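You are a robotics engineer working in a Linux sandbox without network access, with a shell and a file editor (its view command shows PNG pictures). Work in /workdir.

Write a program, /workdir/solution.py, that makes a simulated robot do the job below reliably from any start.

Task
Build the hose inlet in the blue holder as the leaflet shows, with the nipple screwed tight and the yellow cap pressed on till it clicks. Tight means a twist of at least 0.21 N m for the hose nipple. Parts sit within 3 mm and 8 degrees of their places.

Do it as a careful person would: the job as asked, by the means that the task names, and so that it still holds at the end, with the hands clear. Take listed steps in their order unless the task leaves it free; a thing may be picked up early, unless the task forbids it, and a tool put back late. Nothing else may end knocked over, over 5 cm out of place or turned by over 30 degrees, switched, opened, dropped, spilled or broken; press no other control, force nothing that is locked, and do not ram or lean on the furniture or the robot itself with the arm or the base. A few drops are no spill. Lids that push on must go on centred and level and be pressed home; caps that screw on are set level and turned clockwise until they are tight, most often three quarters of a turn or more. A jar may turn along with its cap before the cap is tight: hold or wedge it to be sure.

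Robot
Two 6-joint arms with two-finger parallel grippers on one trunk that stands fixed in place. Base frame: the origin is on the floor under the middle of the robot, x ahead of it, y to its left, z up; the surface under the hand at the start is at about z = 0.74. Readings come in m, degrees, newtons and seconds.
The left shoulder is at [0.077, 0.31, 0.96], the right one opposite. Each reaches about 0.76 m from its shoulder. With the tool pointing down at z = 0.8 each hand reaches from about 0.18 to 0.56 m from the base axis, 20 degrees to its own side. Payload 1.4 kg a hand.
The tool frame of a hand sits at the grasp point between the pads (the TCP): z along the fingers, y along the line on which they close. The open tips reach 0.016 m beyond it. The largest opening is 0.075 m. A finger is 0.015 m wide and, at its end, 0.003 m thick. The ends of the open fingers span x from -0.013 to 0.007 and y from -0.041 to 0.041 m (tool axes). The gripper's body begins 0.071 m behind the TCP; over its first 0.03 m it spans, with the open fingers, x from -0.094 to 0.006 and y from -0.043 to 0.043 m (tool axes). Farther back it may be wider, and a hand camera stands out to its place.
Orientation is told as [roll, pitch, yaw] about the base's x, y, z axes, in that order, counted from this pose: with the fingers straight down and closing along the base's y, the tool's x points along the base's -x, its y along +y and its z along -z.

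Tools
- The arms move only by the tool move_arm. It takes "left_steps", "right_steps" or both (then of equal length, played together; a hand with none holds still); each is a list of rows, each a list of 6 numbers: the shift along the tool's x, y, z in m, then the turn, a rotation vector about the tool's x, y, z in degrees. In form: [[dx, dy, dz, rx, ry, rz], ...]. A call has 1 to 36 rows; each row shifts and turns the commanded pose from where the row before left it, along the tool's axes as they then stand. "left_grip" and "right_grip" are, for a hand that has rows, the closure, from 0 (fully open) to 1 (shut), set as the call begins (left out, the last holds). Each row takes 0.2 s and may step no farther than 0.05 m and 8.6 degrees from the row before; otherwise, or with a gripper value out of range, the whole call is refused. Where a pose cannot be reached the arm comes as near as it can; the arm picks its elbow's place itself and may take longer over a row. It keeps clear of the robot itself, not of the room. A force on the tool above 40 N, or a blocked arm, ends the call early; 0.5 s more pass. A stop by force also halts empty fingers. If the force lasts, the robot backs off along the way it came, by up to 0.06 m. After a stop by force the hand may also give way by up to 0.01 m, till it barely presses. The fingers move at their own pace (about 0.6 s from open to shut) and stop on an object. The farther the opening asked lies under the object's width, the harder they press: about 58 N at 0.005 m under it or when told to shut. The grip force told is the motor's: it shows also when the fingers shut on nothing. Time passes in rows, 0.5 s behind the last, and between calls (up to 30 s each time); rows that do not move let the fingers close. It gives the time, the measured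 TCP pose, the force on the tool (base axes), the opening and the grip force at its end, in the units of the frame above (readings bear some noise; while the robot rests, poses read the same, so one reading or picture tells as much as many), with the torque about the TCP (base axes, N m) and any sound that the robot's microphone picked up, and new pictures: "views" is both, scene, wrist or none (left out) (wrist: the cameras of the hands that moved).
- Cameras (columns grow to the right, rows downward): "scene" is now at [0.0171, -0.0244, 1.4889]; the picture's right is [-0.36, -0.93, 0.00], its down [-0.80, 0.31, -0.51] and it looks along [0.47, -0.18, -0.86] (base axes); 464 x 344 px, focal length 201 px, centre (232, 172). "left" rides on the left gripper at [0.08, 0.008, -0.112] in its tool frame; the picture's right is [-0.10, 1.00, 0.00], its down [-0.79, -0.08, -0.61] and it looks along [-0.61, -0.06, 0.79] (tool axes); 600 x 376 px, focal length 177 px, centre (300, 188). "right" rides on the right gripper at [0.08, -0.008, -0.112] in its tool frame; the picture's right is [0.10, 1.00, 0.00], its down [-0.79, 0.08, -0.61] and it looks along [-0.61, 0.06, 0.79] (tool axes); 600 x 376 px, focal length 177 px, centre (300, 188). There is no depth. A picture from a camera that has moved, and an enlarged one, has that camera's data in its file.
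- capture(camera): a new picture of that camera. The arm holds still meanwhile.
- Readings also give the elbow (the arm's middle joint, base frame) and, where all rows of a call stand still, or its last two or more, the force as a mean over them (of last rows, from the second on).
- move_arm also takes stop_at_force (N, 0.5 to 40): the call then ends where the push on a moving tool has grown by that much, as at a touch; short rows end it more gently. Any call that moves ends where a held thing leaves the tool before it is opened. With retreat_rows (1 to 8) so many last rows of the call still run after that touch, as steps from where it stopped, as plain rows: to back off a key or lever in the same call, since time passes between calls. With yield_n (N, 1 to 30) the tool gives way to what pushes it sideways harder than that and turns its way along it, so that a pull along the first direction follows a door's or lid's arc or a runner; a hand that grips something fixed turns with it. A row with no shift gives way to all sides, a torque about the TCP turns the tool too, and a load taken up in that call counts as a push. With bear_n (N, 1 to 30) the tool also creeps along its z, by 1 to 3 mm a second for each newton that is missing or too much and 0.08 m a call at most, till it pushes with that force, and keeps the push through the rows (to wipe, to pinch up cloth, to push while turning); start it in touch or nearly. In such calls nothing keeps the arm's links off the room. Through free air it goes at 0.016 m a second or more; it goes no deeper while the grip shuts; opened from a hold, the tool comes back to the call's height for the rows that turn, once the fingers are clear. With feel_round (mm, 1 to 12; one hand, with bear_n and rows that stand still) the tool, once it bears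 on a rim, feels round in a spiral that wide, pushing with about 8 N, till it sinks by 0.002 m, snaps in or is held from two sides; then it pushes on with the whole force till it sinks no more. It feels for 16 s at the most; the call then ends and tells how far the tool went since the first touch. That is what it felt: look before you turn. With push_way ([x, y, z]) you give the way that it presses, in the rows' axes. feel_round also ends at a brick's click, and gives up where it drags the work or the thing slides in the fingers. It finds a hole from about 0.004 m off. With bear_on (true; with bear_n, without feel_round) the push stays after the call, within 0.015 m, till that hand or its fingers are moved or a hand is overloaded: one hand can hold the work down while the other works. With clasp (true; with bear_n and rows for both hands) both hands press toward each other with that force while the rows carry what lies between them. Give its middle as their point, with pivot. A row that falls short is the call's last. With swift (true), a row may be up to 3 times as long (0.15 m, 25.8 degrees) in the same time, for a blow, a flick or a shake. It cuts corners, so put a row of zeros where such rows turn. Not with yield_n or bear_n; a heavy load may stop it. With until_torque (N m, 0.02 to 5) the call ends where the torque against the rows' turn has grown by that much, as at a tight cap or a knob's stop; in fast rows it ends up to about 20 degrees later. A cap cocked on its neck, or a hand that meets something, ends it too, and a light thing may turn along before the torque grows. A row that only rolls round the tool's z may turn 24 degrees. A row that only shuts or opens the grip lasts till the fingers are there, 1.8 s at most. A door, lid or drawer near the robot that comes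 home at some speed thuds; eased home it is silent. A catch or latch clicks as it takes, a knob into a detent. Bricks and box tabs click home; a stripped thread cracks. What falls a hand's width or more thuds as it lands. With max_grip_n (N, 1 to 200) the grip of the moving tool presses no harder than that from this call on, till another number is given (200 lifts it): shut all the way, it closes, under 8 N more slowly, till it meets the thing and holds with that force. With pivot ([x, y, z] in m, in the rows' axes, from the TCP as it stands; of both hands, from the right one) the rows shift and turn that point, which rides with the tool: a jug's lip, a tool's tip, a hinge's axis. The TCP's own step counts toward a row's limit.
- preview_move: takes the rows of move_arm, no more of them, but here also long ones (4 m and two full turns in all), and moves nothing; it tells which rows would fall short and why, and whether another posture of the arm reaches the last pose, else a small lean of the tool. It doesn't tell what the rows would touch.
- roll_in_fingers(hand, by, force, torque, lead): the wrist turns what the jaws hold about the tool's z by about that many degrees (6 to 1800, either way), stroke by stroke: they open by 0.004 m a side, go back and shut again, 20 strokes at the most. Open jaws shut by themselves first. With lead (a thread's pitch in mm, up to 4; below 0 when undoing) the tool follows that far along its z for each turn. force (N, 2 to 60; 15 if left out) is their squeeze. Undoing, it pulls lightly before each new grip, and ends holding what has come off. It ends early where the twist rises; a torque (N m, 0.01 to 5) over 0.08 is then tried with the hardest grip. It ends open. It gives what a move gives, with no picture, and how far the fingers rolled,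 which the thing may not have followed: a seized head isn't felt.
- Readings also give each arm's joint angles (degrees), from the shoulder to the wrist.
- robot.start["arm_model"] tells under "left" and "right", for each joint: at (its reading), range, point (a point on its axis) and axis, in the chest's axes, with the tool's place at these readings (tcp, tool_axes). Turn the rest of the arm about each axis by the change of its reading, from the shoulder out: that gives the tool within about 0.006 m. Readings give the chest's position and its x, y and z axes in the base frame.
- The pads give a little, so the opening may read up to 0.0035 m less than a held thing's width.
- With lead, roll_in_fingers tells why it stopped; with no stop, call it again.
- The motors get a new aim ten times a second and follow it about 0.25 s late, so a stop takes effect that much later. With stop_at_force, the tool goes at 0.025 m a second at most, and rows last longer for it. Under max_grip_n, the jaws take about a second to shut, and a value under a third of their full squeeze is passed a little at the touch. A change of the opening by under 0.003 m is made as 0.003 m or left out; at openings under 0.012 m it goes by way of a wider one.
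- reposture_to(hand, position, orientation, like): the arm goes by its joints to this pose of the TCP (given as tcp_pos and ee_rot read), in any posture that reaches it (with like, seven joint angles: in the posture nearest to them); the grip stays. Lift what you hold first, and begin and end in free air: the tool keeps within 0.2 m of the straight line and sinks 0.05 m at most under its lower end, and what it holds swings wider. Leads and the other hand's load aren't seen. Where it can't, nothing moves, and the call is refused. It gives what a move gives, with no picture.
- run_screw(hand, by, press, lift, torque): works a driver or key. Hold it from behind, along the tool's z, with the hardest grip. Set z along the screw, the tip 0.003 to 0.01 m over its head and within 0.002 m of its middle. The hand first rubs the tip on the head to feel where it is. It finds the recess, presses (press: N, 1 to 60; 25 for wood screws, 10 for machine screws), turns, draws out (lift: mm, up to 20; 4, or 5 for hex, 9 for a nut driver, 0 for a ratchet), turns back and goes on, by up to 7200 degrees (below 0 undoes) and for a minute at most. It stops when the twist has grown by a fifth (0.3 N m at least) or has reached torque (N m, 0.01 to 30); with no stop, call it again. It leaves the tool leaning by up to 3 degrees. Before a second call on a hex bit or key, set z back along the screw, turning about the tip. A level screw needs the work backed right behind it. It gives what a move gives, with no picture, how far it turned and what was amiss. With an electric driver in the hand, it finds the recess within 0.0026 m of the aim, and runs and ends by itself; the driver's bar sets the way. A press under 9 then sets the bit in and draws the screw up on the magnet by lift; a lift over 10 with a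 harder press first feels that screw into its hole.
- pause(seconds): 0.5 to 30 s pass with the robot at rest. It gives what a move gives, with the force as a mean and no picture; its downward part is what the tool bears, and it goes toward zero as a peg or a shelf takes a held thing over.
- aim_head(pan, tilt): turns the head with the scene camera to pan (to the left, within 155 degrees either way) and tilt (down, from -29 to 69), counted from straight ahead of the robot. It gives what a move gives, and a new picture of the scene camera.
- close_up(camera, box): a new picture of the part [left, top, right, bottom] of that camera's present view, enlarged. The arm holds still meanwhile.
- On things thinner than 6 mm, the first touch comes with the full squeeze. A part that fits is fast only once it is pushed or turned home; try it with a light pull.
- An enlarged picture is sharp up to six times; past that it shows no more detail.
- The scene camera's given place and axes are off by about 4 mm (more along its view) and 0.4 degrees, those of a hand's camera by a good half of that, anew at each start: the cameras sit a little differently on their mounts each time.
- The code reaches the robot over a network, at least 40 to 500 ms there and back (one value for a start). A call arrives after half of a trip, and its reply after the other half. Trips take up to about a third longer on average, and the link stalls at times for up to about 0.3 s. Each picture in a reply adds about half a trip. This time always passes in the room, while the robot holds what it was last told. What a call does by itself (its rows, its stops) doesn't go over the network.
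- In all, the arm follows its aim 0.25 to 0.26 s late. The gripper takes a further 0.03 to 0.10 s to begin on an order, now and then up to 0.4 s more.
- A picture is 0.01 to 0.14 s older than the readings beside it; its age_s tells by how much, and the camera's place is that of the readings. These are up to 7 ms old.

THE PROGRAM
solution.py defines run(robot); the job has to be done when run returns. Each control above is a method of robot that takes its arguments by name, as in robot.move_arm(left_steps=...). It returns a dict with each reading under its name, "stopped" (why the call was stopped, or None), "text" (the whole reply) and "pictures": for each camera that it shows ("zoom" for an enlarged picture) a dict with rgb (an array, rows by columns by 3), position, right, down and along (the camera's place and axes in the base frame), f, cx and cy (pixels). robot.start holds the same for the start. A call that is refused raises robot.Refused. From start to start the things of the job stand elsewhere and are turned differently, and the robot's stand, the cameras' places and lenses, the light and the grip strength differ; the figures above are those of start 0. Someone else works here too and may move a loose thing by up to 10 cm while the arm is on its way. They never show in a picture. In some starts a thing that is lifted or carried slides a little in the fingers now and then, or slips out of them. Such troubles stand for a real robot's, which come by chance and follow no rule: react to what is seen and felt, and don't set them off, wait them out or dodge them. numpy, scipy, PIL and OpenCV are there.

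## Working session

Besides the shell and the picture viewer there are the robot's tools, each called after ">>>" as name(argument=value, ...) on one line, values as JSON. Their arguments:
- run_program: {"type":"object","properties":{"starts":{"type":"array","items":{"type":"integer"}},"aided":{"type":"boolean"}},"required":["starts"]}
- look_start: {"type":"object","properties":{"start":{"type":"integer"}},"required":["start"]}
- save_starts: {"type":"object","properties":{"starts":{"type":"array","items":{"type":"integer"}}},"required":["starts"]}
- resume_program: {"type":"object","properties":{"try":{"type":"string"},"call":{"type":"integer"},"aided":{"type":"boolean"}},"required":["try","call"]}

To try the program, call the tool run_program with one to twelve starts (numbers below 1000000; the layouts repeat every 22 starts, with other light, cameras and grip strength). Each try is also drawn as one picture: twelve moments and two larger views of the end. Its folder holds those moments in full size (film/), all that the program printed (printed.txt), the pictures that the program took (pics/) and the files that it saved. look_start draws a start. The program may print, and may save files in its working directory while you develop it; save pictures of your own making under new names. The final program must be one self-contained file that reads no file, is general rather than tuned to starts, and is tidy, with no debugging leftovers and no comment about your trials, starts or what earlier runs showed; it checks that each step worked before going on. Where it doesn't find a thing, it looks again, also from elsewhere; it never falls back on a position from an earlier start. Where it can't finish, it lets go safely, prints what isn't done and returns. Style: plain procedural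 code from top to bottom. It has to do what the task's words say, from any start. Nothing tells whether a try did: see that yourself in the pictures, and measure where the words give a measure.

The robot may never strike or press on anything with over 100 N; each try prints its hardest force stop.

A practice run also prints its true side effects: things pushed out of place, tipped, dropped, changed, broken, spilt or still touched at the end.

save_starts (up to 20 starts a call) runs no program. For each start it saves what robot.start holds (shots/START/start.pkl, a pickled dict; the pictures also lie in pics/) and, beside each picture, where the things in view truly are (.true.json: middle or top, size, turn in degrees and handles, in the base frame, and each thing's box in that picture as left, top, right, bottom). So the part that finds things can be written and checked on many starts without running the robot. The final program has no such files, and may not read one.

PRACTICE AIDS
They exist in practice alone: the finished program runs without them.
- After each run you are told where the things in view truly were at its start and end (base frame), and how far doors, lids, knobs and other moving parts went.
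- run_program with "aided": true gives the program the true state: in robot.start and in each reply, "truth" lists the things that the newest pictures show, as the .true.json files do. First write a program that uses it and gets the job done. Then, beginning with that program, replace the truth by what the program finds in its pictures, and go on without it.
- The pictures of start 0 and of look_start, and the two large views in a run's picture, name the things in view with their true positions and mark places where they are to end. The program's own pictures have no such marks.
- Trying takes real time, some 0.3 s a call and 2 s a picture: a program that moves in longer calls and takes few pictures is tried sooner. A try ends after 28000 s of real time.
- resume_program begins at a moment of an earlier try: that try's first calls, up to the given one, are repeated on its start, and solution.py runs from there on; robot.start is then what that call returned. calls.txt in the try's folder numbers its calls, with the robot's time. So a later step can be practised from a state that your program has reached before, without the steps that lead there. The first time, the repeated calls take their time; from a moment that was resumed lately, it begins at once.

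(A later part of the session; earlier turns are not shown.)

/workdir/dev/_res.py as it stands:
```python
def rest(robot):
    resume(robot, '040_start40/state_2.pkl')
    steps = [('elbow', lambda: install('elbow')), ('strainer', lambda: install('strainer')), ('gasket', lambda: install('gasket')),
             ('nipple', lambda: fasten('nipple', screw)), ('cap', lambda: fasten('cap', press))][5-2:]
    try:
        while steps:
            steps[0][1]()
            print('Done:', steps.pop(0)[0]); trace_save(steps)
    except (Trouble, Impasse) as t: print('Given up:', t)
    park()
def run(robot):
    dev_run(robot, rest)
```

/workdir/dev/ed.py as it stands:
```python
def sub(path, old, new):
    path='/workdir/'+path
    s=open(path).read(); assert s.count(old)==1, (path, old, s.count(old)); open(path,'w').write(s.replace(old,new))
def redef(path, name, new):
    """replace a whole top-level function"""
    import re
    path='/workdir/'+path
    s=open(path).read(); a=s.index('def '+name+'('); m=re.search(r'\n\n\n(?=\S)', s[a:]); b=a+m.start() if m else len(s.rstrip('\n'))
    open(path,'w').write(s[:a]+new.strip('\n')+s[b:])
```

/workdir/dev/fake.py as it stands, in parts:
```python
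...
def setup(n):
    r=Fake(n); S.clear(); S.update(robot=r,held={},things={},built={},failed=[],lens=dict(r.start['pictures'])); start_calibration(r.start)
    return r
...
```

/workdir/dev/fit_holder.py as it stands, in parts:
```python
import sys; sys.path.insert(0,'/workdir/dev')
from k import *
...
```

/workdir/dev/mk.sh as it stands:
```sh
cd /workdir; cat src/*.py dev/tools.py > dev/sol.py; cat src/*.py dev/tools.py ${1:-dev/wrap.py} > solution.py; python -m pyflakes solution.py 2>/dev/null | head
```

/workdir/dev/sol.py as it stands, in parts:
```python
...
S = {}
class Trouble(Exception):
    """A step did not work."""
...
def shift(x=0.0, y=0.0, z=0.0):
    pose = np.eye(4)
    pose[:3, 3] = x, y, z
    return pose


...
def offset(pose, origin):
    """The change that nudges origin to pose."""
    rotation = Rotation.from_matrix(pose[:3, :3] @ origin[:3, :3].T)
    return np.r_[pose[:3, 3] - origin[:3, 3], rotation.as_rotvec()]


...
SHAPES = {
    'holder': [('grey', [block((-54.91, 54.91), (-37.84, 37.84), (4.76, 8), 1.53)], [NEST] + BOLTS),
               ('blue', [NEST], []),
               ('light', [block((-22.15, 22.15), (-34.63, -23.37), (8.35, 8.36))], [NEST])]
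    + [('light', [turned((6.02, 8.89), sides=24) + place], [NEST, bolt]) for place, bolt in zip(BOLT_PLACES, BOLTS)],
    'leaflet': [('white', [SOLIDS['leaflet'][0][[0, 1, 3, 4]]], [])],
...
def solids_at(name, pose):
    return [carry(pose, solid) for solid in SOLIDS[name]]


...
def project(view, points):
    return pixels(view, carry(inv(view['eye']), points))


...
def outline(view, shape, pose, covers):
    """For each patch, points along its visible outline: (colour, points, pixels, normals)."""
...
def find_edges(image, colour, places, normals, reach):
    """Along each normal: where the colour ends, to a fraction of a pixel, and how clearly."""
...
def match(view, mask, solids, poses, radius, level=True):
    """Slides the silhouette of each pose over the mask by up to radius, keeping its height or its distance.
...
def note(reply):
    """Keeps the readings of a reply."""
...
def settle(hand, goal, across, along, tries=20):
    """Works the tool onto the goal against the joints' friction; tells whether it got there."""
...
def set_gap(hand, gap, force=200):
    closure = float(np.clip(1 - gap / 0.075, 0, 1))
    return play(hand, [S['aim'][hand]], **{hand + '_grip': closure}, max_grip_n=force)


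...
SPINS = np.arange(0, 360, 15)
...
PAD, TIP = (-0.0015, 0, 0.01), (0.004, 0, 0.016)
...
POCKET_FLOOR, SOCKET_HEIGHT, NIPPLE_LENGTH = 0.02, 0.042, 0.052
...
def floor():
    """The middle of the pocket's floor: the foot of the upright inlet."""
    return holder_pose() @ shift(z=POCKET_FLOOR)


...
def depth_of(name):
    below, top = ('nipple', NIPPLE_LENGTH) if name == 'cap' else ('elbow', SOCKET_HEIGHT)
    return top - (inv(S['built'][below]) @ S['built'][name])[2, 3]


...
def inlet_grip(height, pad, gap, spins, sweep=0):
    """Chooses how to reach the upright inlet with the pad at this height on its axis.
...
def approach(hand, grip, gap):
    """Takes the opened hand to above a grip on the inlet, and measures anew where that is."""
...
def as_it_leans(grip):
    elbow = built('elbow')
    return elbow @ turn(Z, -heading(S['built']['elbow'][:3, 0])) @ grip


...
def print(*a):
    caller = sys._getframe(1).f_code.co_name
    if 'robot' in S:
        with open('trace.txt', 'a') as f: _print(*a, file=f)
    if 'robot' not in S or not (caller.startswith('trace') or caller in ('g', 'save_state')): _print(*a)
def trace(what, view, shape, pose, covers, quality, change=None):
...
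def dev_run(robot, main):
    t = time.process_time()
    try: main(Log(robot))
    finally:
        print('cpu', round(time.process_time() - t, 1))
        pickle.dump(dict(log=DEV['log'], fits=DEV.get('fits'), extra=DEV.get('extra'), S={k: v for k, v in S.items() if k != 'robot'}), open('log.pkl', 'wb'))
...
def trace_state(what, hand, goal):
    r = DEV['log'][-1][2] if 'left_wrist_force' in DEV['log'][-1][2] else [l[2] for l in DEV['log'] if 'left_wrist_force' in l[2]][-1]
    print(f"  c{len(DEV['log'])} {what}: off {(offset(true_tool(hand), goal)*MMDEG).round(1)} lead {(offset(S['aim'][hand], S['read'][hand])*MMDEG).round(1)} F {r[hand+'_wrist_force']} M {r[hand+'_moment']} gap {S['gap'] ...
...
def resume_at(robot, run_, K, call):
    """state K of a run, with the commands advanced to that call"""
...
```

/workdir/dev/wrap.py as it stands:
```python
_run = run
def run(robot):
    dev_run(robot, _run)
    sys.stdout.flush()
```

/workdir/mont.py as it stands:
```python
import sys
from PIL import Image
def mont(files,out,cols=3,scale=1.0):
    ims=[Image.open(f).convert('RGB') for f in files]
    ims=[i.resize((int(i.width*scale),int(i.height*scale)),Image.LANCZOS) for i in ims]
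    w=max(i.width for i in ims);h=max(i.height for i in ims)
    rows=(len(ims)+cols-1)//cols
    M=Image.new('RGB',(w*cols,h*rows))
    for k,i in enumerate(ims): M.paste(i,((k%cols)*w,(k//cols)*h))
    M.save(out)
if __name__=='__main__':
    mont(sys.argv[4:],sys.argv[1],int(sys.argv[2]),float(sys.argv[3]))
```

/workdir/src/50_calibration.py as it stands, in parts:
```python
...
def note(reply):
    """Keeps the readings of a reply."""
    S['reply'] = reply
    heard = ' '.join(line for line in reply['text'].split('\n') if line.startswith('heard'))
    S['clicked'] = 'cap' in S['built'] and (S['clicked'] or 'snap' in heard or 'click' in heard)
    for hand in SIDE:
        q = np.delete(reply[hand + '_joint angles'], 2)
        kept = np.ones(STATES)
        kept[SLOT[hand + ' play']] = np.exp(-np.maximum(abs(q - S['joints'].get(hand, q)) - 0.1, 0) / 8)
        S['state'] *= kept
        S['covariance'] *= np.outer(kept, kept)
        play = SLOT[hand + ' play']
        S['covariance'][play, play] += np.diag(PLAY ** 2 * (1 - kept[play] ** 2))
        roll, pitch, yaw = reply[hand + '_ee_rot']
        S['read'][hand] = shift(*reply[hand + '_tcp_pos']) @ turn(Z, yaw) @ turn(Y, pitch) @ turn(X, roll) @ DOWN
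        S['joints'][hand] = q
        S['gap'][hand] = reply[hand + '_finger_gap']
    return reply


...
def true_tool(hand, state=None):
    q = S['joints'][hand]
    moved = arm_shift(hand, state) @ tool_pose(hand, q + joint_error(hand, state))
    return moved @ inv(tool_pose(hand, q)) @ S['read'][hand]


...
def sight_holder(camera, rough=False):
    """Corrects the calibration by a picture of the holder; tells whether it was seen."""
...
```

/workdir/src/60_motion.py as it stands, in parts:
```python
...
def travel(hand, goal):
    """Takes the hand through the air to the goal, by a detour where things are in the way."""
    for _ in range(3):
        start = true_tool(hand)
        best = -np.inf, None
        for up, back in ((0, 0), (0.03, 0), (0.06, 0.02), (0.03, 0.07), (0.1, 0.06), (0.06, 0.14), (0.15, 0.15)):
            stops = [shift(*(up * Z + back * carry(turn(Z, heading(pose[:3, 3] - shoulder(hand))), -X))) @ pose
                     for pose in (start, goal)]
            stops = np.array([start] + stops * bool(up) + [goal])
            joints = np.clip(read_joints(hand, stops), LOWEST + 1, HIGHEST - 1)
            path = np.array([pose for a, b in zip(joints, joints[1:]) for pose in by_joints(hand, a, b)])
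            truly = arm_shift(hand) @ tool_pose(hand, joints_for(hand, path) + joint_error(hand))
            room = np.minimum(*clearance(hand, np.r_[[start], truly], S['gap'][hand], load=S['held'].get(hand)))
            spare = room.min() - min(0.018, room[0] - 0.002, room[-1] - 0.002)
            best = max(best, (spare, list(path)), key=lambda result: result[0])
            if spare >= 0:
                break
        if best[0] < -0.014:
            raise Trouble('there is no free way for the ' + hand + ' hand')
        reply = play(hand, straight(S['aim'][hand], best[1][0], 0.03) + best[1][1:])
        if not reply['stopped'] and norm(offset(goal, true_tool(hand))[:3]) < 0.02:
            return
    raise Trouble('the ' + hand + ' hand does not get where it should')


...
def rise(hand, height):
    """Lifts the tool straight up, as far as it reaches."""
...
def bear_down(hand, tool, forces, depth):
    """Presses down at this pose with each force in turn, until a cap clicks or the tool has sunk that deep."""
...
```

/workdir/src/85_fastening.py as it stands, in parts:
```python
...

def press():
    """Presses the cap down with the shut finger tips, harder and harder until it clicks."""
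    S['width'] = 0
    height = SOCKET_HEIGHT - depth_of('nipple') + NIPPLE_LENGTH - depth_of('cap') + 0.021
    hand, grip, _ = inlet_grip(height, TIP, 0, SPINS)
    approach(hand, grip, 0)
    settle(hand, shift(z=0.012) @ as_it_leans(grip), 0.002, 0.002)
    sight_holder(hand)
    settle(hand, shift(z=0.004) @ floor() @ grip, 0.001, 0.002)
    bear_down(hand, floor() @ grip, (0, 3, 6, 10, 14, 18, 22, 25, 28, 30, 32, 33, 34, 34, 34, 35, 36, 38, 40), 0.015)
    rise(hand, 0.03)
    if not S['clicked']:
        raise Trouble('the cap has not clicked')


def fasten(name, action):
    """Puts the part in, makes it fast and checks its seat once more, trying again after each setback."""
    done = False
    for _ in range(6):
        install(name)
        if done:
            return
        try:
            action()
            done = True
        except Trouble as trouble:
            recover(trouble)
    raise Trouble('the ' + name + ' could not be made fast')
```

```bash
cd /workdir && python - <<'E'
import pickle,glob,re,collections
L=pickle.load(open('runs/046_start59/log.pkl','rb'))['log']
print([l for l in L[569][2]['text'].split('\n') if not l.startswith(('right_','chest'))]); print(L[569][1])
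L=pickle.load(open('runs/046_start51/log.pkl','rb'))['log']
for i in range(489,496):
    n,k,r=L[i]
    if n!='move_arm': print(i+1,n); continue
    h='left' if 'left_steps' in k else 'right'
    print(i+1,h,len(k[h+'_steps']),k[h+'_steps'][0], r['t'], r[h+'_tcp_pos'], r[h+'_wrist_force'], r['stopped'])
c=collections.Counter()
for d in sorted(glob.glob('runs/0[3-4]*/trace.txt')):
    t=open(d).read()
    for m in re.findall(r"heard: [^']*",t): c[m]+=1
    if 'STATE 1 call' not in t: continue
    t=t[t.index('STATE 1 call'):]
    out=[];last=None
    for l in t.split('\n'):
        m=re.match(r'\s+pr (\d+) F \[.*, (.*)\] astray \[\s*(\S+)\s+(\S+)\s+(\S+)',l)
        if 'snap' in l: out.append('SNAP')
        if m:
            if m.group(1)=='0': out.append('|')
            out.append(f"{float(m.group(2)):.0f}/{float(m.group(5)):.0f}")
    print(d[5:-10],' '.join(out))
print(c)
E
```

```text
['t: 1017.5', 'left_tcp_pos: [0.4496, 0.0559, 0.8651]', 'left_ee_rot: [1.6, -8.7, 59.0]', 'left_wrist_force: [4.3, -2.2, 5.4]', 'left_moment: [-0.03, 0.0, 0.02]', 'left_finger_gap: 0.0', 'left_gripper_force: 39.1', 'left_joint angles: [29.8, 47.7, 0.0, 62.3, 71.3, 98.7, 89.0]', 'left_elbow: [0.2469, 0.1929, 1.138]', "left joints allow a turn about the tool's z of: [210.0, -20.0]", 'head pan, tilt: [-3.0, 58.0]']
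{'left_steps': [[0.0001, 0.0012, 0.0032, -0.45, -0.1, 0.09], [0.0002, 0.0012, 0.0032, -0.46, -0.1, 0.09]]}
490 right 2 [-0.001, 0.0001, -0.0031, -0.0, -0.0, 0.0] 655.6 [0.4959, -0.0477, 0.8696] [-5.3, -2.3, -0.2] None
491 right 2 [-0.0023, 0.0001, -0.0023, 0.01, -0.41, 0.03] 656.6 [0.4967, -0.0478, 0.8694] [1.8, 1.2, 2.7] None
492 right 6 [-0.002, 0.0002, -0.0042, -0.0, -0.22, -0.0] 658.4 [0.4998, -0.045, 0.8926] [3.1, 1.7, 0.8] None
493 right 1 [0.014, 0.0071, 0.0111, -0.59, -1.74, 0.82] 659.2 [0.4885, -0.0463, 0.8761] [-2.6, -2.1, -0.3] None
494 close_up
495 close_up
496 close_up
039_start17 | 2/3 3/0 4/0 8/1 SNAP 12/1
039_start18 | 0/2 3/-0 6/1 SNAP 10/1
039_start19 | 0/2 4/-1 4/-0 SNAP 9/-1
039_start2 | 1/-0 3/-1 5/-1 SNAP 8/-1
039_start22 | -0/2 3/-0 5/1 SNAP 10/0
039_start23 | 1/2 2/-2 6/-1 SNAP 11/-0
039_start25 | 1/2 4/0 7/1 SNAP 9/1
039_start28 | 0/1 2/-1 6/0 SNAP 9/0
039_start29 | -0/-1 4/0 9/-0 10/-1 14/-0 16/-0 20/1 24/1 25/0 27/-1 28/-4 30/-4 2/12 | 5/-1 SNAP 7/-1
039_start36 | 0/-1 2/-0 6/0 SNAP 9/0
039_start8 | 1/2 1/-0 6/-0 SNAP 9/0
040_start16 | 1/2 2/-0 6/0 SNAP 8/-0
040_start24 | -0/-1 SNAP 3/-1
040_start26 | -0/4 2/-0 3/-0 7/-0 SNAP 10/-0
040_start27 | 1/2 4/0 5/1 SNAP 9/1
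040_start30 | 1/2 3/0 6/1 SNAP 9/0
040_start31 | 0/-0 2/0 7/2 SNAP 8/1
040_start32 | 1/2 3/-1 6/0 SNAP 12/-1
040_start33 | 0/2 4/-0 5/0 SNAP 10/0
040_start38 | 1/2 3/-0 6/0 8/0 SNAP 12/0
040_start41 | 0/1 3/-1 7/-0 SNAP 8/-1
043_start40 | 1/-1 2/0 4/0 SNAP 11/1
045_start34 | 1/2 2/-1 4/-1 9/-2 12/-2 16/-2 20/-1 20/-2 24/-2 25/-2 28/-3 28/-5 29/-5 28/-5 29/-5 30/-5 30/-5 32/-5 33/-5 | 0/2 1/-1 3/-1 8/-1 SNAP 12/0
045_start35 | 1/1 2/-1 5/-1 8/-2 10/-1 16/-0 18/0 22/0 25/-0 SNAP 26/0
045_start37 | 1/3 2/-0 5/1 SNAP 10/0
045_start44 | 1/4 2/0 5/1 SNAP 11/2
045_start45 | 0/1 4/-1 6/-0 SNAP 8/-1
045_start46 | -1/1 3/-0 3/-0 SNAP 9/-0
045_start47 | 0/2 3/1 5/1 SNAP 9/1
045_start48 | 0/2 3/-1 4/-0 8/-0 SNAP 12/-0
045_start50 | 0/0 2/-1 4/-0 SNAP 10/-1
045_start61 | -0/0 2/-1 5/-0 8/-0 SNAP 11/0
045_start62 | 1/-0 2/0 4/1 SNAP 10/1
046_start51 | -0/3 2/-0 5/0 9/-1 13/0 16/1 20/1 23/1 26/0 28/0 28/-4 29/-4 1/12 SNAP
046_start52 | 0/2 3/-0 6/0 SNAP 11/-0
046_start53 | 1/2 2/-0 5/0 SNAP 10/1
046_start54 | 0/4 1/0 4/1 8/0 SNAP 13/1
046_start55 | 1/3 3/-0 6/0 SNAP 10/0
046_start56 | 1/2 2/-1 6/-1 7/-1 SNAP 12/-2
046_start57 | 0/2 2/-1 5/-1 10/-2 12/-1 SNAP 15/0
046_start58 | -0/3 2/-1 5/-0 SNAP 9/-0
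046_start59 SNAP | 0/1 2/-1 5/0 9/1 14/2 16/3 21/4 23/3 26/4 28/4 28/0 29/1 30/1 30/1 29/1 30/1 31/1 5/11
046_start60 | 1/2 2/-0 4/-0 7/-2 11/-1 16/-0 20/0 23/0 24/-0 26/-0 27/-3 27/-4 28/-4 SNAP 30/-3
046_start63 | -1/-0 3/-1 5/-0 SNAP 8/-1
046_start66 | 0/4 4/-0 7/1 SNAP 9/1
Counter({'heard: snap': 45, 'heard: thud': 1})
```

```bash
cd /workdir && python - <<'E'
import pickle,glob,re,collections
for run,a,b in (('046_start51',484,493),):
  L=pickle.load(open(f'runs/{run}/log.pkl','rb'))['log']
  for i in range(a,b):
    n,k,r=L[i]
    if n!='move_arm': print(i+1,n); continue
    h='left' if 'left_steps' in k else 'right'
    print(i+1,h,len(k[h+'_steps']),k[h+'_steps'][0], r['t'], r[h+'_tcp_pos'], r[h+'_wrist_force'], r['stopped'], [l for l in r['text'].split('\n') if not l.startswith(('right_','left_','chest','t:','head')) and 'joints allow' not in l])
E
grep -n -B3 -A8 "pr 34" runs/046_start51/trace.txt | cut -c1-200; grep -h "times; it has" -r runs/046_start5*/calls.txt | head -3; tail -5 runs/046_start51/calls.txt | cut -c1-200
```

```text
485 right 4 [0.0022, -0.0002, 0.0024, 0.03, 0.45, -0.0] 650.0 [0.4953, -0.0478, 0.8596] [-0.8, 0.5, 26.4] None []
486 right 3 [0.002, -0.0001, 0.0022, 0.02, 0.4, -0.0] 651.2 [0.4949, -0.0479, 0.8588] [-1.5, -0.1, 27.8] None []
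487 right 3 [0.002, -0.0001, 0.0022, 0.03, 0.4, -0.0] 652.4 [0.4936, -0.0486, 0.8537] [-1.8, -1.1, 27.8] None []
488 right 2 [0.0016, -0.0001, 0.0016, 0.02, 0.3, -0.0] 653.3 [0.4937, -0.049, 0.8535] [-0.1, -0.6, 29.4] None []
489 right 2 [0.0016, -0.0001, 0.0016, 0.02, 0.3, -0.0] 654.6 [0.499, -0.0458, 0.8691] [-0.5, -0.3, 1.1] stopped in row 2 (right hand): the arm was blocked (hand on something outside); the commanded pose is now the measured one ['stops so far: 1', 'stopped in row 2 (right hand): the arm was blocked (hand on something outside); the commanded pose is now the measured one']
490 right 2 [-0.001, 0.0001, -0.0031, -0.0, -0.0, 0.0] 655.6 [0.4959, -0.0477, 0.8696] [-5.3, -2.3, -0.2] None ['stops so far: 1']
491 right 2 [-0.0023, 0.0001, -0.0023, 0.01, -0.41, 0.03] 656.6 [0.4967, -0.0478, 0.8694] [1.8, 1.2, 2.7] None ['stops so far: 1']
492 right 6 [-0.002, 0.0002, -0.0042, -0.0, -0.22, -0.0] 658.4 [0.4998, -0.045, 0.8926] [3.1, 1.7, 0.8] None ['heard: snap', 'stops so far: 1']
493 right 1 [0.014, 0.0071, 0.0111, -0.59, -1.74, 0.82] 659.2 [0.4885, -0.0463, 0.8761] [-2.6, -2.1, -0.3] None ['stops so far: 1']
285-    pr 32 F [-1.8, -1.1, 27.8] astray [ 1.3  1.  -4.  -0.2 -1.   0.1]
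286-    pr 33 F [-0.1, -0.6, 29.4] astray [ 1.6  0.8 -3.9  0.1 -1.4  0.1]
287-  c489 move_arm !! stopped in row 2 (right hand): the arm was blocked (hand on something outside); the comman []
288:    pr 34 F [-0.5, -0.3, 1.1] astray [ 7.2  4.2 11.7  1.2 -3.4  0.1]
289-  c492 move_arm !!  ['heard: snap']
290-  [152] c494 holder right q=0.96 [-0.4  0.6  0.   0.   0.   0.1]
291-  [153] c495 inlet right q=0.84 [-0.2 -0.5 -0.  -0.   0.1 -1.6]
292-  [154] c496 fitted cap right q=1.00 [ 0.5 -0.5 67.9  0.8  0.5 -0.7]
293-c496 NOTE cap seated leans False
294-Done: cap pressed on
295-STATE 0 call 496
296-cpu 60.7
494 659.3 s close_up
495 659.5 s close_up
496 660.3 s close_up
497 668.2 s move_arm
498 669.3 s move_arm
```

```bash
cd /workdir && cat dev/exp30.py | head -30; cat dev/res.sh; cat > dev/exp31.py <<'E'


def run(robot):
    def main(robot):
        r = robot.start
        run_, call = ('046_start59', 539) if r['t'] > 900 else ('046_start58', 462)
        resume_at(robot, run_, 1, call)
        note(robot.pause(seconds=0.5))
        S['things'].pop('cap', None)
        S['built']['cap'] = S['built']['elbow'] @ shift(z=0.0695)
        S['width'] = 0.019
        hand, grip, _ = inlet_grip(0.0695 + 0.014, PAD, 0.032, SPINS)
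        approach(hand, grip, 0.032)
        settle(hand, shift(z=0.02) @ as_it_leans(grip), 0.002, 0.002)
        settle(hand, as_it_leans(grip), 0.001, 0.001)
        set_gap(hand, 0, 12)
        settle(hand, shift(z=0.007) @ as_it_leans(grip), 0.001, 0.001, 6)
        trace_state('pulled', hand, as_it_leans(grip))
    dev_run(robot, main)
E
sh dev/mk.sh dev/exp31.py
```

```text
def rest(robot):
    resume_at(robot, '040_start39', 3, 363)
    S['things'].pop('gasket')
    S['built']['gasket'] = inv(holder_pose()) @ built('elbow') @ shift(z=SOCKET_HEIGHT - RESTING_DEPTH['gasket'])
    for spin in (-120, 120):
        jog(spin)
        hand = overlook(entry('gasket')[:3, 3], 72, 0.17, 0)
        sight_holder(hand); sight_inlet(hand, 'gasket')
        print(spin, sight_socket(hand, 'gasket'), leans())
    park()
def run(robot):
    dev_run(robot, rest)
# usage: sh dev/res.sh RUN K   -> solution.py goes on from state K (steps left) of that run
cat > dev/_res.py <<EOT
def rest(robot):
    resume(robot, '$1/state_$2.pkl')
    steps = [('elbow', lambda: install('elbow')), ('strainer', lambda: install('strainer')), ('gasket', lambda: install('gasket')),
             ('nipple', lambda: fasten('nipple', screw)), ('cap', lambda: fasten('cap', press))][5-$2:]
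    try:
        while steps:
            steps[0][1]()
            print('Done:', steps.pop(0)[0]); trace_save(steps)
    except (Trouble, Impasse) as t: print('Given up:', t)
    park()
def run(robot):
    dev_run(robot, rest)
EOT
sh dev/mk.sh dev/_res.py
```

>>> resume_program(try="046_start59", call=539)

```text
start 59: the program ran to its end; ended at 997 s after 16 calls; force stops 0; side effects: inlet cap is still touched; picture: runs/047_start59/film.png
truly, at the start (base frame, m): inlet elbow middle [0.4, -0.145, 0.761], turned -104.0 degrees; mesh strainer middle [0.55, -0.045, 0.747], turned -58.0 degrees; fibre gasket middle [0.337, 0.251, 0.761], turned -106.0 degrees; hose nipple middle [0.501, 0.036, 0.754], turned -94.0 degrees; dust cap middle [0.458, -0.214, 0.75], turned -129.0 degrees; inlet parts board middle [0.337, 0.251, 0.751], turned -106.0 degrees; leaflet middle [0.725, 0.011, 0.873], turned -78.0 degrees
truly, at the end (base frame, m): inlet elbow middle [0.449, 0.038, 0.791], turned -92.0 degrees; fibre gasket middle [0.45, 0.051, 0.802], turned -53.0 degrees; hose nipple middle [0.449, 0.051, 0.829], turned 144.0 degrees; dust cap middle [0.449, 0.051, 0.849], turned -156.0 degrees; inlet parts board middle [0.337, 0.251, 0.751], turned -106.0 degrees; leaflet middle [0.725, 0.011, 0.873], turned -78.0 degrees
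cpu 0.8
```

>>> resume_program(try="046_start58", call=462)

```text
start 58: the program ran to its end; ended at 757 s after 18 calls; force stops 0; side effects: inlet cap is still touched; picture: runs/048_start58/film.png
truly, at the start (base frame, m): inlet elbow middle [0.47, -0.274, 0.761], turned -81.0 degrees; mesh strainer middle [0.302, 0.078, 0.747], turned 68.0 degrees; fibre gasket middle [0.37, 0.231, 0.761], turned -102.0 degrees; hose nipple middle [0.34, 0.329, 0.752], turned -130.0 degrees; dust cap middle [0.334, -0.088, 0.75], turned 31.0 degrees; inlet parts board middle [0.37, 0.231, 0.751], turned -102.0 degrees; leaflet middle [0.763, 0.143, 0.873], turned -105.0 degrees
truly, at the end (base frame, m): inlet elbow middle [0.45, 0.038, 0.781], turned -92.0 degrees; mesh strainer middle [0.45, 0.051, 0.783], turned -76.0 degrees; fibre gasket middle [0.45, 0.05, 0.792], turned 100.0 degrees; hose nipple middle [0.45, 0.05, 0.819], turned 176.0 degrees; dust cap middle [0.45, 0.05, 0.845], turned 63.0 degrees; inlet parts board middle [0.37, 0.231, 0.751], turned -103.0 degrees; leaflet middle [0.763, 0.143, 0.873], turned -105.0 degrees
cpu 1.1
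```

```bash
cd /workdir && python - <<'E'
import sys; sys.path.insert(0,'dev')
from ed import *
sub('src/50_calibration.py', """    S['clicked'] = 'cap' in S['built'] and (S['clicked'] or 'snap' in heard or 'click' in heard)
""", """    S['clicked'] |= 'snap' in heard or 'click' in heard
""")
redef('src/85_fastening.py', 'press', '''def press():
    """Presses the cap down with the shut finger tips until it clicks, easing off between ever harder pushes."""
    if S['clicked']:
        return
    S['width'] = 0
    height = SOCKET_HEIGHT - depth_of('nipple') + NIPPLE_LENGTH - depth_of('cap') + 0.021
    hand, grip, _ = inlet_grip(height, TIP, 0, SPINS)
    approach(hand, grip, 0)
    settle(hand, shift(z=0.012) @ as_it_leans(grip), 0.002, 0.002)
    for most in (18, 18, 24, 30):
        if sight_holder(hand) and not S['clicked']:
            settle(hand, shift(z=0.004) @ floor() @ grip, 0.001, 0.002)
            bear_down(hand, floor() @ grip, range(0, most + 1, 2), 0.015)
            settle(hand, shift(z=0.012) @ floor() @ grip, 0.002, 0.002, 6)
            note(S['robot'].pause(seconds=3))
    rise(hand, 0.025)
    if not S['clicked']:
        raise Trouble('the cap has not clicked')
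''')
sub('src/85_fastening.py', """    done = False
    for _ in range(6):
""", """    done = S['clicked'] = False
    for _ in range(6):
""")
sub('src/60_motion.py', """    for _ in range(3):
        start = true_tool(hand)
        best = -np.inf, None
""", """    for _ in range(3):
        # An arm that was blocked may have dropped its command without telling.
        if norm(offset(S['aim'][hand], S['read'][hand])[:3]) > 0.025:
            S['aim'][hand] = S['read'][hand]
        start = true_tool(hand)
        best = -np.inf, None
""")
E
grep -n "clicked" src/*.py dev/fake.py; sed -i "s/S.update(robot=r,held={}/S.update(robot=r,clicked=False,held={}/" dev/fake.py; for r in 57 58 53; do sh dev/pr.sh 046_start$r 170 | grep -vE "depth|line_up|at grip|gripped| pr | tw |holder|inlet|fitted" | head -70 > /tmp/t$r.txt; done; cat dev/pr.sh; wc -l /tmp/t5*.txt
```

```text
src/50_calibration.py:35:    S['clicked'] |= 'snap' in heard or 'click' in heard
src/60_motion.py:143:        if S['clicked'] or halted(reply) or norm(astray[:2]) > 0.006 or astray[2] < -depth:
src/80_assembly.py:35:    """Whether the nipple has caught its thread or the cap has clicked, so that it cannot have come loose."""
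src/80_assembly.py:36:    return name in S['built'] and (name == 'nipple' and depth_of(name) > 0.0045 or name == 'cap' and S['clicked'])
src/85_fastening.py:100:    if S['clicked']:
src/85_fastening.py:108:        if sight_holder(hand) and not S['clicked']:
src/85_fastening.py:114:    if not S['clicked']:
src/85_fastening.py:115:        raise Trouble('the cap has not clicked')
src/85_fastening.py:120:    done = S['clicked'] = False
src/90_main.py:5:             failed=[], trying=None, width=0, jogs=0, clicked=False)
f=/workdir/runs/$1/trace.txt; [ -f $f ] || f=/workdir/runs/$1/printed.txt; cut -c1-${2:-170} $f | grep -v "holder \(left\|right\) q=\(0.[89]\|1\)"
   70 /tmp/t53.txt
   70 /tmp/t57.txt
   70 /tmp/t58.txt
  210 total
```

```bash
cd /workdir && sh dev/pr.sh 046_start57 170 | grep -E "plan|Trying|NOTE|sought|STATE|!!|socket" | grep -v "NOTE depth" | cut -c1-150
```

```text
  plan elbow cost 0.3 st 1/2 rank 0 slant 5 from [ 0.38  -0.123  0.785] tilt 5 to [ 0.453 -0.052  0.806] tilt 5
c83 NOTE elbow seated leans False
STATE 4 call 83
  plan strainer cost 0.2 st 1/2 rank 0 slant 5 from [ 0.364 -0.067  0.767] tilt 5 to [ 0.451 -0.051  0.821] tilt 5
Trying again: the strainer slipped from the fingers
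  c97 move_arm !! stopped in row 1 (right hand): the held thing left the tool; the commanded pose is now the []
  [45] c129 sought strainer right q=0.79 
  [46] c130 sought strainer right q=0.47 
  [47] c132 sought strainer right q=0.69 
  [48] c133 sought strainer right q=0.68 
  [49] c135 sought strainer right q=0.66 
  [50] c136 sought strainer right q=0.00 
  [51] c139 sought strainer left q=0.86 
  [52] c140 sought strainer left q=0.00 
  [53] c143 sought strainer right q=0.67 
  [54] c144 sought strainer right q=0.65 
  [55] c146 sought strainer right q=0.73 
  [56] c147 sought strainer right q=0.68 
  [57] c149 sought strainer right q=0.76 
  [58] c150 sought strainer right q=0.74 
  plan strainer cost 6.0 st 27/77 rank 0 slant 50 from [ 0.361 -0.048  0.76 ] tilt 30 to [ 0.322 -0.008  0.764] tilt 50
  [64] c185 sought strainer right q=0.82 
  [65] c186 sought strainer right q=0.47 
  [66] c188 sought strainer right q=0.83 
  [67] c189 sought strainer right q=0.48 
  [68] c191 sought strainer right q=0.64 
  [69] c192 sought strainer right q=0.00 
  [70] c195 sought strainer left q=0.84 
  [71] c196 sought strainer left q=0.00 
  [72] c199 sought strainer right q=0.71 
  [73] c200 sought strainer right q=0.63 
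  [74] c202 sought strainer right q=0.66 
  [75] c203 sought strainer right q=0.67 
  [76] c205 sought strainer right q=0.76 
  [77] c206 sought strainer right q=0.72 
  plan strainer cost 6.2 st 52/77 rank 0 slant -40 from [ 0.364 -0.049  0.759] tilt 37 to [0.342 0.227 0.764] tilt 40
  plan strainer cost 1.3 st 1/2 rank 0 slant 20 from [0.341 0.22  0.767] tilt 20 to [ 0.45  -0.049  0.821] tilt 20
  [98] c282 socket strainer ring 1.00 outside 0.000
c282 NOTE strainer seated leans False
STATE 3 call 282
  plan gasket cost 1.7 st 1/2 rank 0 slant 20 from [0.495 0.149 0.775] tilt 20 to [ 0.45  -0.05   0.821] tilt 20
  [117] c329 socket gasket ring 1.00 outside 0.000
c329 NOTE gasket seated leans False
STATE 2 call 329
  plan nipple cost 9.3 st 56/77 rank 1 slant -90 from [0.379 0.125 0.758] tilt 11 to [0.36  0.178 0.763] tilt 0
  plan nipple cost 5.9 st 27/77 rank 0 slant -45 from [0.378 0.124 0.757] tilt 44 to [0.323 0.005 0.783] tilt 45
  plan nipple cost 0.3 st 1/2 rank 0 slant 5 from [ 0.318 -0.002  0.782] tilt 5 to [ 0.452 -0.051  0.844] tilt 5
  c384 move_arm !! stopped in row 8 (right hand): the held thing left the tool; the commanded pose is now the []
Trying again: the nipple slipped from the fingers
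  [129] c391 sought nipple left q=0.75 
  [130] c392 sought nipple left q=0.70 
  [131] c394 sought nipple left q=0.77 
  [132] c395 sought nipple left q=0.74 
  plan nipple cost 9.2 st 6/77 rank 0 slant 105 from [0.317 0.057 0.76 ] tilt 2 to [ 0.32  -0.135  0.762] tilt 15
  plan nipple cost 5.8 st 27/77 rank 0 slant -45 from [ 0.321 -0.122  0.759] tilt 45 to [0.323 0.005 0.783] tilt 45
  plan nipple cost 0.3 st 1/2 rank 0 slant 5 from [0.32  0.006 0.782] tilt 5 to [ 0.452 -0.051  0.844] tilt 5
c504 NOTE nipple seated leans False
c504 NOTE inlet_grip right tilt 10.0 sweep 150
c630 NOTE inlet_grip right tilt 10.0 sweep 60
c658 NOTE nipple seated leans False
STATE 1 call 658
  plan cap cost 0.3 st 1/2 rank 0 slant 5 from [ 0.395 -0.214  0.763] tilt 5 to [ 0.452 -0.052  0.854] tilt 5
c715 NOTE cap seated leans False
c715 NOTE inlet_grip right tilt 10.0 sweep 0
  c729 move_arm !!  ['heard: snap']
c738 NOTE cap seated leans False
STATE 0 call 738
```

```bash
cd /workdir/runs/046_start57 && python ../../mont.py /tmp/m.png 4 0.62 fit_045.jpg fit_046.jpg fit_047.jpg fit_048.jpg fit_049.jpg fit_050.jpg fit_051.jpg fit_052.jpg fit_055.jpg fit_056.jpg fit_057.jpg fit_058.jpg fit_059.jpg fit_064.jpg fit_077.jpg fit_078.jpg; grep -E "\[(59|6[0-3]|7[89]|8[0-6])\]" trace.txt | cut -c1-120
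```

```text
  [59] c153 strainer right q=0.59 [-3.3 -0.3 -0.1  0.1 -2.3 -2.1]
  [60] c155 board scene q=0.95 
  [61] c156 gasket scene q=0.87 
  [62] c156 nipple scene q=0.74 
  [63] c158 cap scene q=1.01 
  [78] c212 strainer left q=0.87 [-3.   0.4 -1.   3.3  1.4 -1.3]
  [79] c216 strainer left q=0.88 [-0.4 -0.5  0.4 -0.9 -0.9  0.3]
  [80] c224 held strainer left q=0.92 [-0.3 -0.  -0.   0.1 -0.8 -0. ]
  [81] c226 held strainer left q=1.00 [ 0.3 -0.8  0.   0.2  0.3  0.1]
  [82] c236 strainer left q=1.00 [ 0.7 -0.9 -0.  -0.   0.  -0.4]
  [83] c239 strainer left q=0.91 [ 2.7  0.4 -1.  -0.1  0.1  0.6]
  [84] c242 strainer left q=0.83 [-0.5 -0.1  0.2  0.1  0.2  0.3]
  [85] c253 held strainer left q=0.80 [-0.4 -0.1 -0.1  0.3  0.2  0.1]
  [86] c255 held strainer left q=0.81 [ 0.1 -0.2  0.   0.  -0.1 -0.1]
```

View /tmp/m.png

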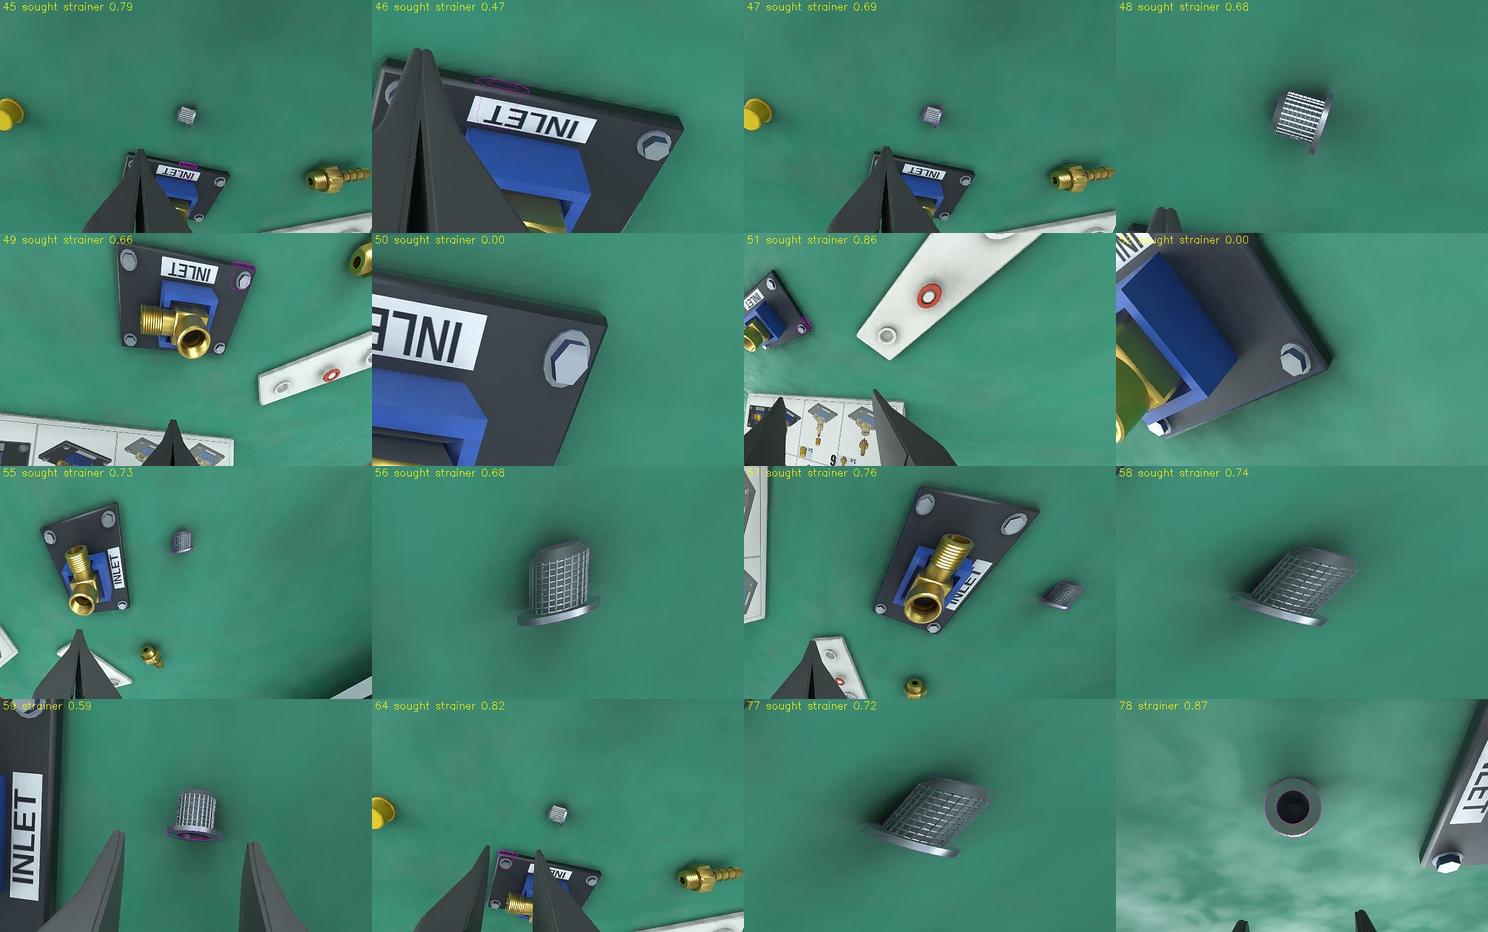

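```bash
cd /workdir && cat > dev/lying.py <<'E'
import sys,glob; sys.path.insert(0,'dev')
from sol import *
out=[]
for d in sorted(glob.glob('runs/0[3-4]*/log.pkl')):
    try: D=pickle.load(open(d,'rb'))
    except Exception as e: continue
    for f in D.get('fits') or []:
        if 'strainer' in f['what'] and 'held' not in f['what'] and f['view']['camera']!='scene' and abs(f['pose'][2,2])<0.9:
            out.append(dict(f,run=d[5:-8],things=D['S']['things']))
pickle.dump(out,open('/tmp/lying.pkl','wb'))
import collections
print(len(out), collections.Counter(f['run'] for f in out))
E
python dev/lying.py; python - <<'E'
import sys; sys.path.insert(0,'/workdir/dev')
from sol import *
F=pickle.load(open('/tmp/lying.pkl','rb'))
ims=[]
for f in F:
    v=f['view']; uv=project(v,np.vstack(solids_at('strainer',f['pose'])))
    if np.ptp(uv,axis=0).max()<70 or f['q']<0.5: continue
    img=v['rgb'].copy(); im=v['rgb'].astype(np.float32)
    for c,p,pl,n in outline(v,SHAPES['strainer'],f['pose'],f['covers']):
        d,cl=find_edges(im,c,pl,n,3)
        for (u,w),dd,cc in zip(pl,d,cl): cv2.circle(img,(int(u),int(w)),1,(0,0,255) if cc>0.6 and abs(dd)<1.5 else (255,255,0) if cc>0.6 else (255,0,0),-1)
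    c=uv.mean(0); h=np.ptp(uv,axis=0).max()*0.75
    M=np.array([[130/h,0,130-c[0]*130/h],[0,130/h,130-c[1]*130/h]])
    crop=cv2.warpAffine(img,M,(260,260)); cv2.putText(crop,f"{f['run'][1:3]}_{f['run'][9:]} {f['n']} {f['q']:.2f}",(2,14),0,0.5,(255,255,255),1)
    ims.append(crop)
print(len(ims)); ims=ims[::max(1,len(ims)//24)][-24:]
while len(ims)%6: ims.append(ims[0]*0)
cv2.imwrite('/tmp/m.png',np.vstack([np.hstack(ims[i:i+6]) for i in range(0,len(ims),6)])[...,::-1])
E
```

```text
88 Counter({'046_start57': 27, '040_start39': 24, '039_start17': 19, '040_start40': 16, '038_start8': 2})
36
```

View /tmp/m.png

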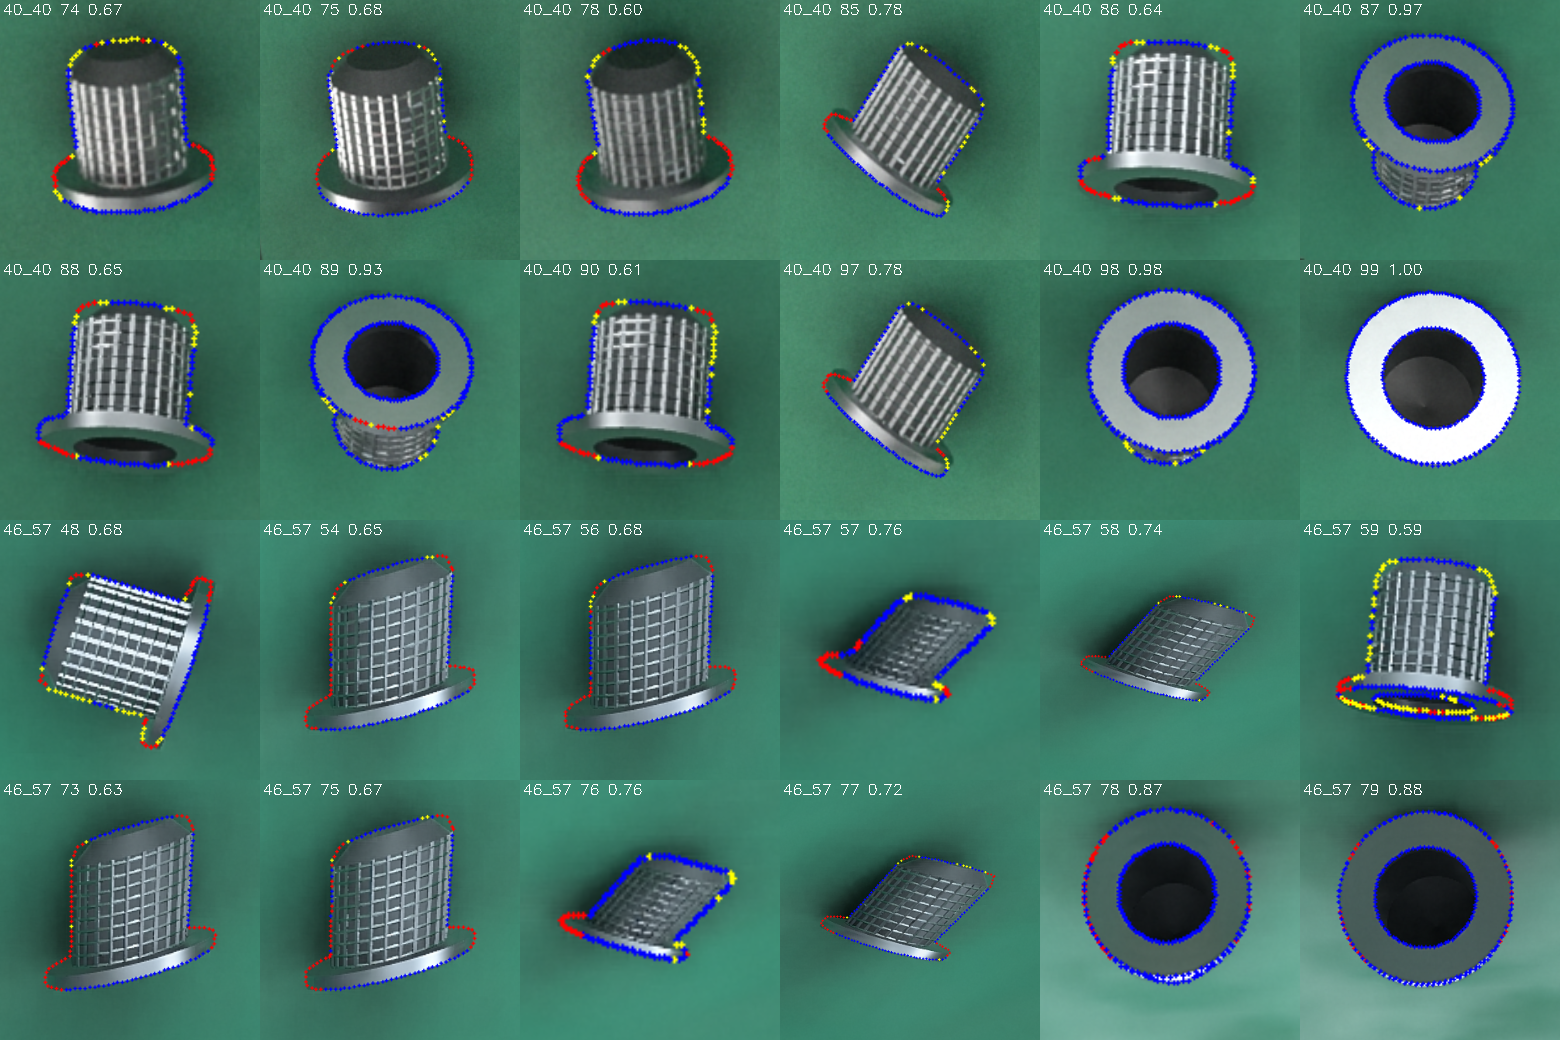

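```bash
cd /workdir && sed -n 1,58p src/30_shapes.py; cat src/58_clearance.py
```

```text
# ---------------------------------------------------------------- shapes
# A solid is convex and given by its corners. A shape is a list of patches:
# (colour, solids whose common outline shows that colour, solids that may hide it).
# A part's frame lies in the middle of its foot, with z up as the part sits in the inlet.

def turned(*profile, sides=36):
    angles = np.radians(np.arange(sides) * 360 / sides + 30)
    return np.vstack([np.c_[r * np.cos(angles), r * np.sin(angles), np.full(sides, z)]
                      for r, z in profile]) / 1000


def block(x, y, z, bevel=0.0):
    low, high = np.array([x, y, z], float).T
    signs = np.array([[i, j, k] for i in (-1, 1) for j in (-1, 1) for k in (-1, 1)])
    halves = [(high - low) / 2 - bevel * (1 - axis) for axis in np.eye(3)[:3 if bevel else 1]]
    return np.vstack([(low + high) / 2 + signs * half for half in halves]) / 1000


def finger_solids(gap):
    """Both fingers in the tool's frame."""
    solids = []
    for side in (-1, 1):
        rings = [np.array([[x, side * (y + 500 * gap), z] for x, y in (
            (front, inner), (front, outer), (back, inner), (back, inner + 1.5))]) / 1000
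            for z, back, front, inner, outer in FINGER]
        solids += [np.vstack(pair) for pair in zip(rings, rings[1:])]
    return solids


# Sections of a finger: z, x of its back and its front, y of its inner and its outer face.
FINGER = np.array([(14.7, -4.1, 5.9, 0.0, 2.78), (10.7, -10.0, 5.9, 0.05, 3.57),
                   (-11.55, -28.6, 5.75, 0.66, 7.61), (-26.3, -42.0, 6.1, 1.76, 13.32),
                   (-51.3, -61.2, 6.0, 2.06, 23.95), (-71.0, -90.0, 6.0, 2.5, 27.0)])
GRIPPER_BODY = block((-94, 8), (-55, 55), (-110, -64))

NEST = block((-20.63, 20.63), (-20.63, 20.63), (8, 32.08))
BOLT_PLACES = [np.array([x, y, 0]) / 1000 for x in (-46, 46) for y in (-29, 29)]
BOLTS = [turned((4.6, 8.9), (4.6, 12.3), sides=6) + place for place in BOLT_PLACES]
ALONG_OUTLET = shift(z=0.013) @ turn(Y, 90)

SOLIDS = {
    'holder': [block((-54.91, 54.91), (-37.84, 37.84), (0, 8))] + BOLTS
    + [carry(turn(Z, side), block((14, 20.63), (-20.63, 20.63), (8, 32.08))) for side in (0, 90, 180, 270)],
    'leaflet': [np.array([[x, y, z] for x in (-210, 210) for y, z in ((0, 0), (150, 265), (193, 0))]) / 1000],
    'board': [block((-82.5, 82.5), (-28, 28), (0, 10), 1), turned((6.5, 10), (6.5, 20))]
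    + [turned((13.5, 10), (13.5, 14.5)) + [x, 0, 0] for x in (-0.055, 0.055)],
    'elbow': [block((-13, 13), (-13, 13), (0, 24), 1.5), turned((12.48, 23), (12.48, 41.05), (11.53, 42)),
              carry(ALONG_OUTLET, turned((9.17, 12), (9.17, 22))),
              carry(ALONG_OUTLET, turned((9.1, 21.6), (10.07, 22.6), (10.07, 37.4)))],
    'strainer': [turned((5.6, 0), (6.2, 1.2), (6.2, 12.7)), turned((9, 12.7), (9, 13.7))],
    'gasket': [turned((9, 0), (9, 2.4))],
    'nipple': [turned((7.65, 0), (9.57, 1.9), (9.57, 11)),
               np.vstack([turned((15, 11.7), (15, 20.8), sides=6), turned((12.95, 10.5), (12.95, 22), sides=24)]),
               turned((6.33, 21), (6.33, 46.5), (5.2, 52))],
    'cap': [turned((10.9, 0), (10.9, 2.1)), turned((9.58, 2.1), (9.36, 20), (8.35, 21))]}

SHAPES = {
    'holder': [('grey', [block((-54.91, 54.91), (-37.84, 37.84), (4.76, 8), 1.53)], [NEST] + BOLTS),
# ---------------------------------------------------------------- keeping clear

FACES = {name: [np.unique(ConvexHull(solid).equations.round(5), axis=0) for solid in solids]
         for name, solids in SOLIDS.items()}


def extent(name):
    return norm(np.vstack(SOLIDS[name]) - middle(name), axis=1).max()


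def distance_to(name, pose, points, horizon=0.1):
    """About how far the points are from the thing; no more than the horizon is told."""
    local = carry(inv(pose), points)
    near = norm(local - middle(name), axis=-1) < extent(name) + horizon
    distance = np.full(near.shape, horizon)
    for faces in FACES[name]:
        distance[near] = np.minimum(distance[near], (local[near] @ faces[:, :3].T + faces[:, 3]).max(1))
    return distance


def finger_balls(gap):
    """Points on both fingers, each with a margin that grows toward the root: rows (x, y, z, radius)."""
    balls = []
    for z in (14.7, 10.7, 4, -4, -12, -23, -36, -51):
        back, front, inner, outer = (np.interp(-z, -FINGER[:, 0], column) for column in FINGER.T[1:])
        for x in np.linspace(back, front, int((front - back) / 11) + 2):
            thickness = np.interp(x, (back, front), (inner + 1.5, outer))
            balls += [(x, side * (500 * gap + y), z, (14.7 - z) / 15) for side in (-1, 1) for y in (inner, thickness)]
    return np.array(balls) / 1000


def hand_balls(gap):
    rack = [(x, y * (500 * gap + 16), -74, 19) for x in (-89, -61, -33, -5) for y in (-1, 0, 1)]
    body = [(-44, 0, z, 38) for z in (-105, -140, -175)] + [(86, 0, -124, 30), (40, 0, -131, 16)]
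    return np.vstack([finger_balls(gap), np.array(rack + body) / 1000])


def clearance(hand, poses, gap, skip=(), load=None):
    """For each tool pose: the room between hand or load and the things, and above the bench."""
    balls = hand_balls(gap)
    if load:
        balls = np.vstack([balls] + [np.r_[solid.mean(0), norm(solid - solid.mean(0), axis=1).max()]
                                     for solid in solids_at(*load)])
    roll = turn(Z, SIDE[hand] * joints_for(hand, poses)[:, 5])
    wrist = carry(poses @ shift(*-WRIST_TO_TCP) @ roll, [[-0.08, 0, 0], [0, 0, -WRIST]])
    points = np.concatenate([carry(poses, balls[:, :3]), wrist], 1)
    radii = np.r_[balls[:, 3], 0.048, 0.055]
    own_base = np.maximum(points[..., 0] - 0.25, points[..., 2] - TABLE - 0.06)
    mast = norm(points[..., :2], axis=-1) - 0.13
    room = np.minimum((np.minimum(own_base, mast) - radii).min(1), 0.04)
    for name, pose in everything().items():
        if name not in skip:
            margin = 0.01 * (name == 'leaflet')
            room = np.minimum(room, (distance_to(name, pose, points) - radii - margin).min(1))
    return room, (points[..., 2] - radii).min(1) - TABLE
```

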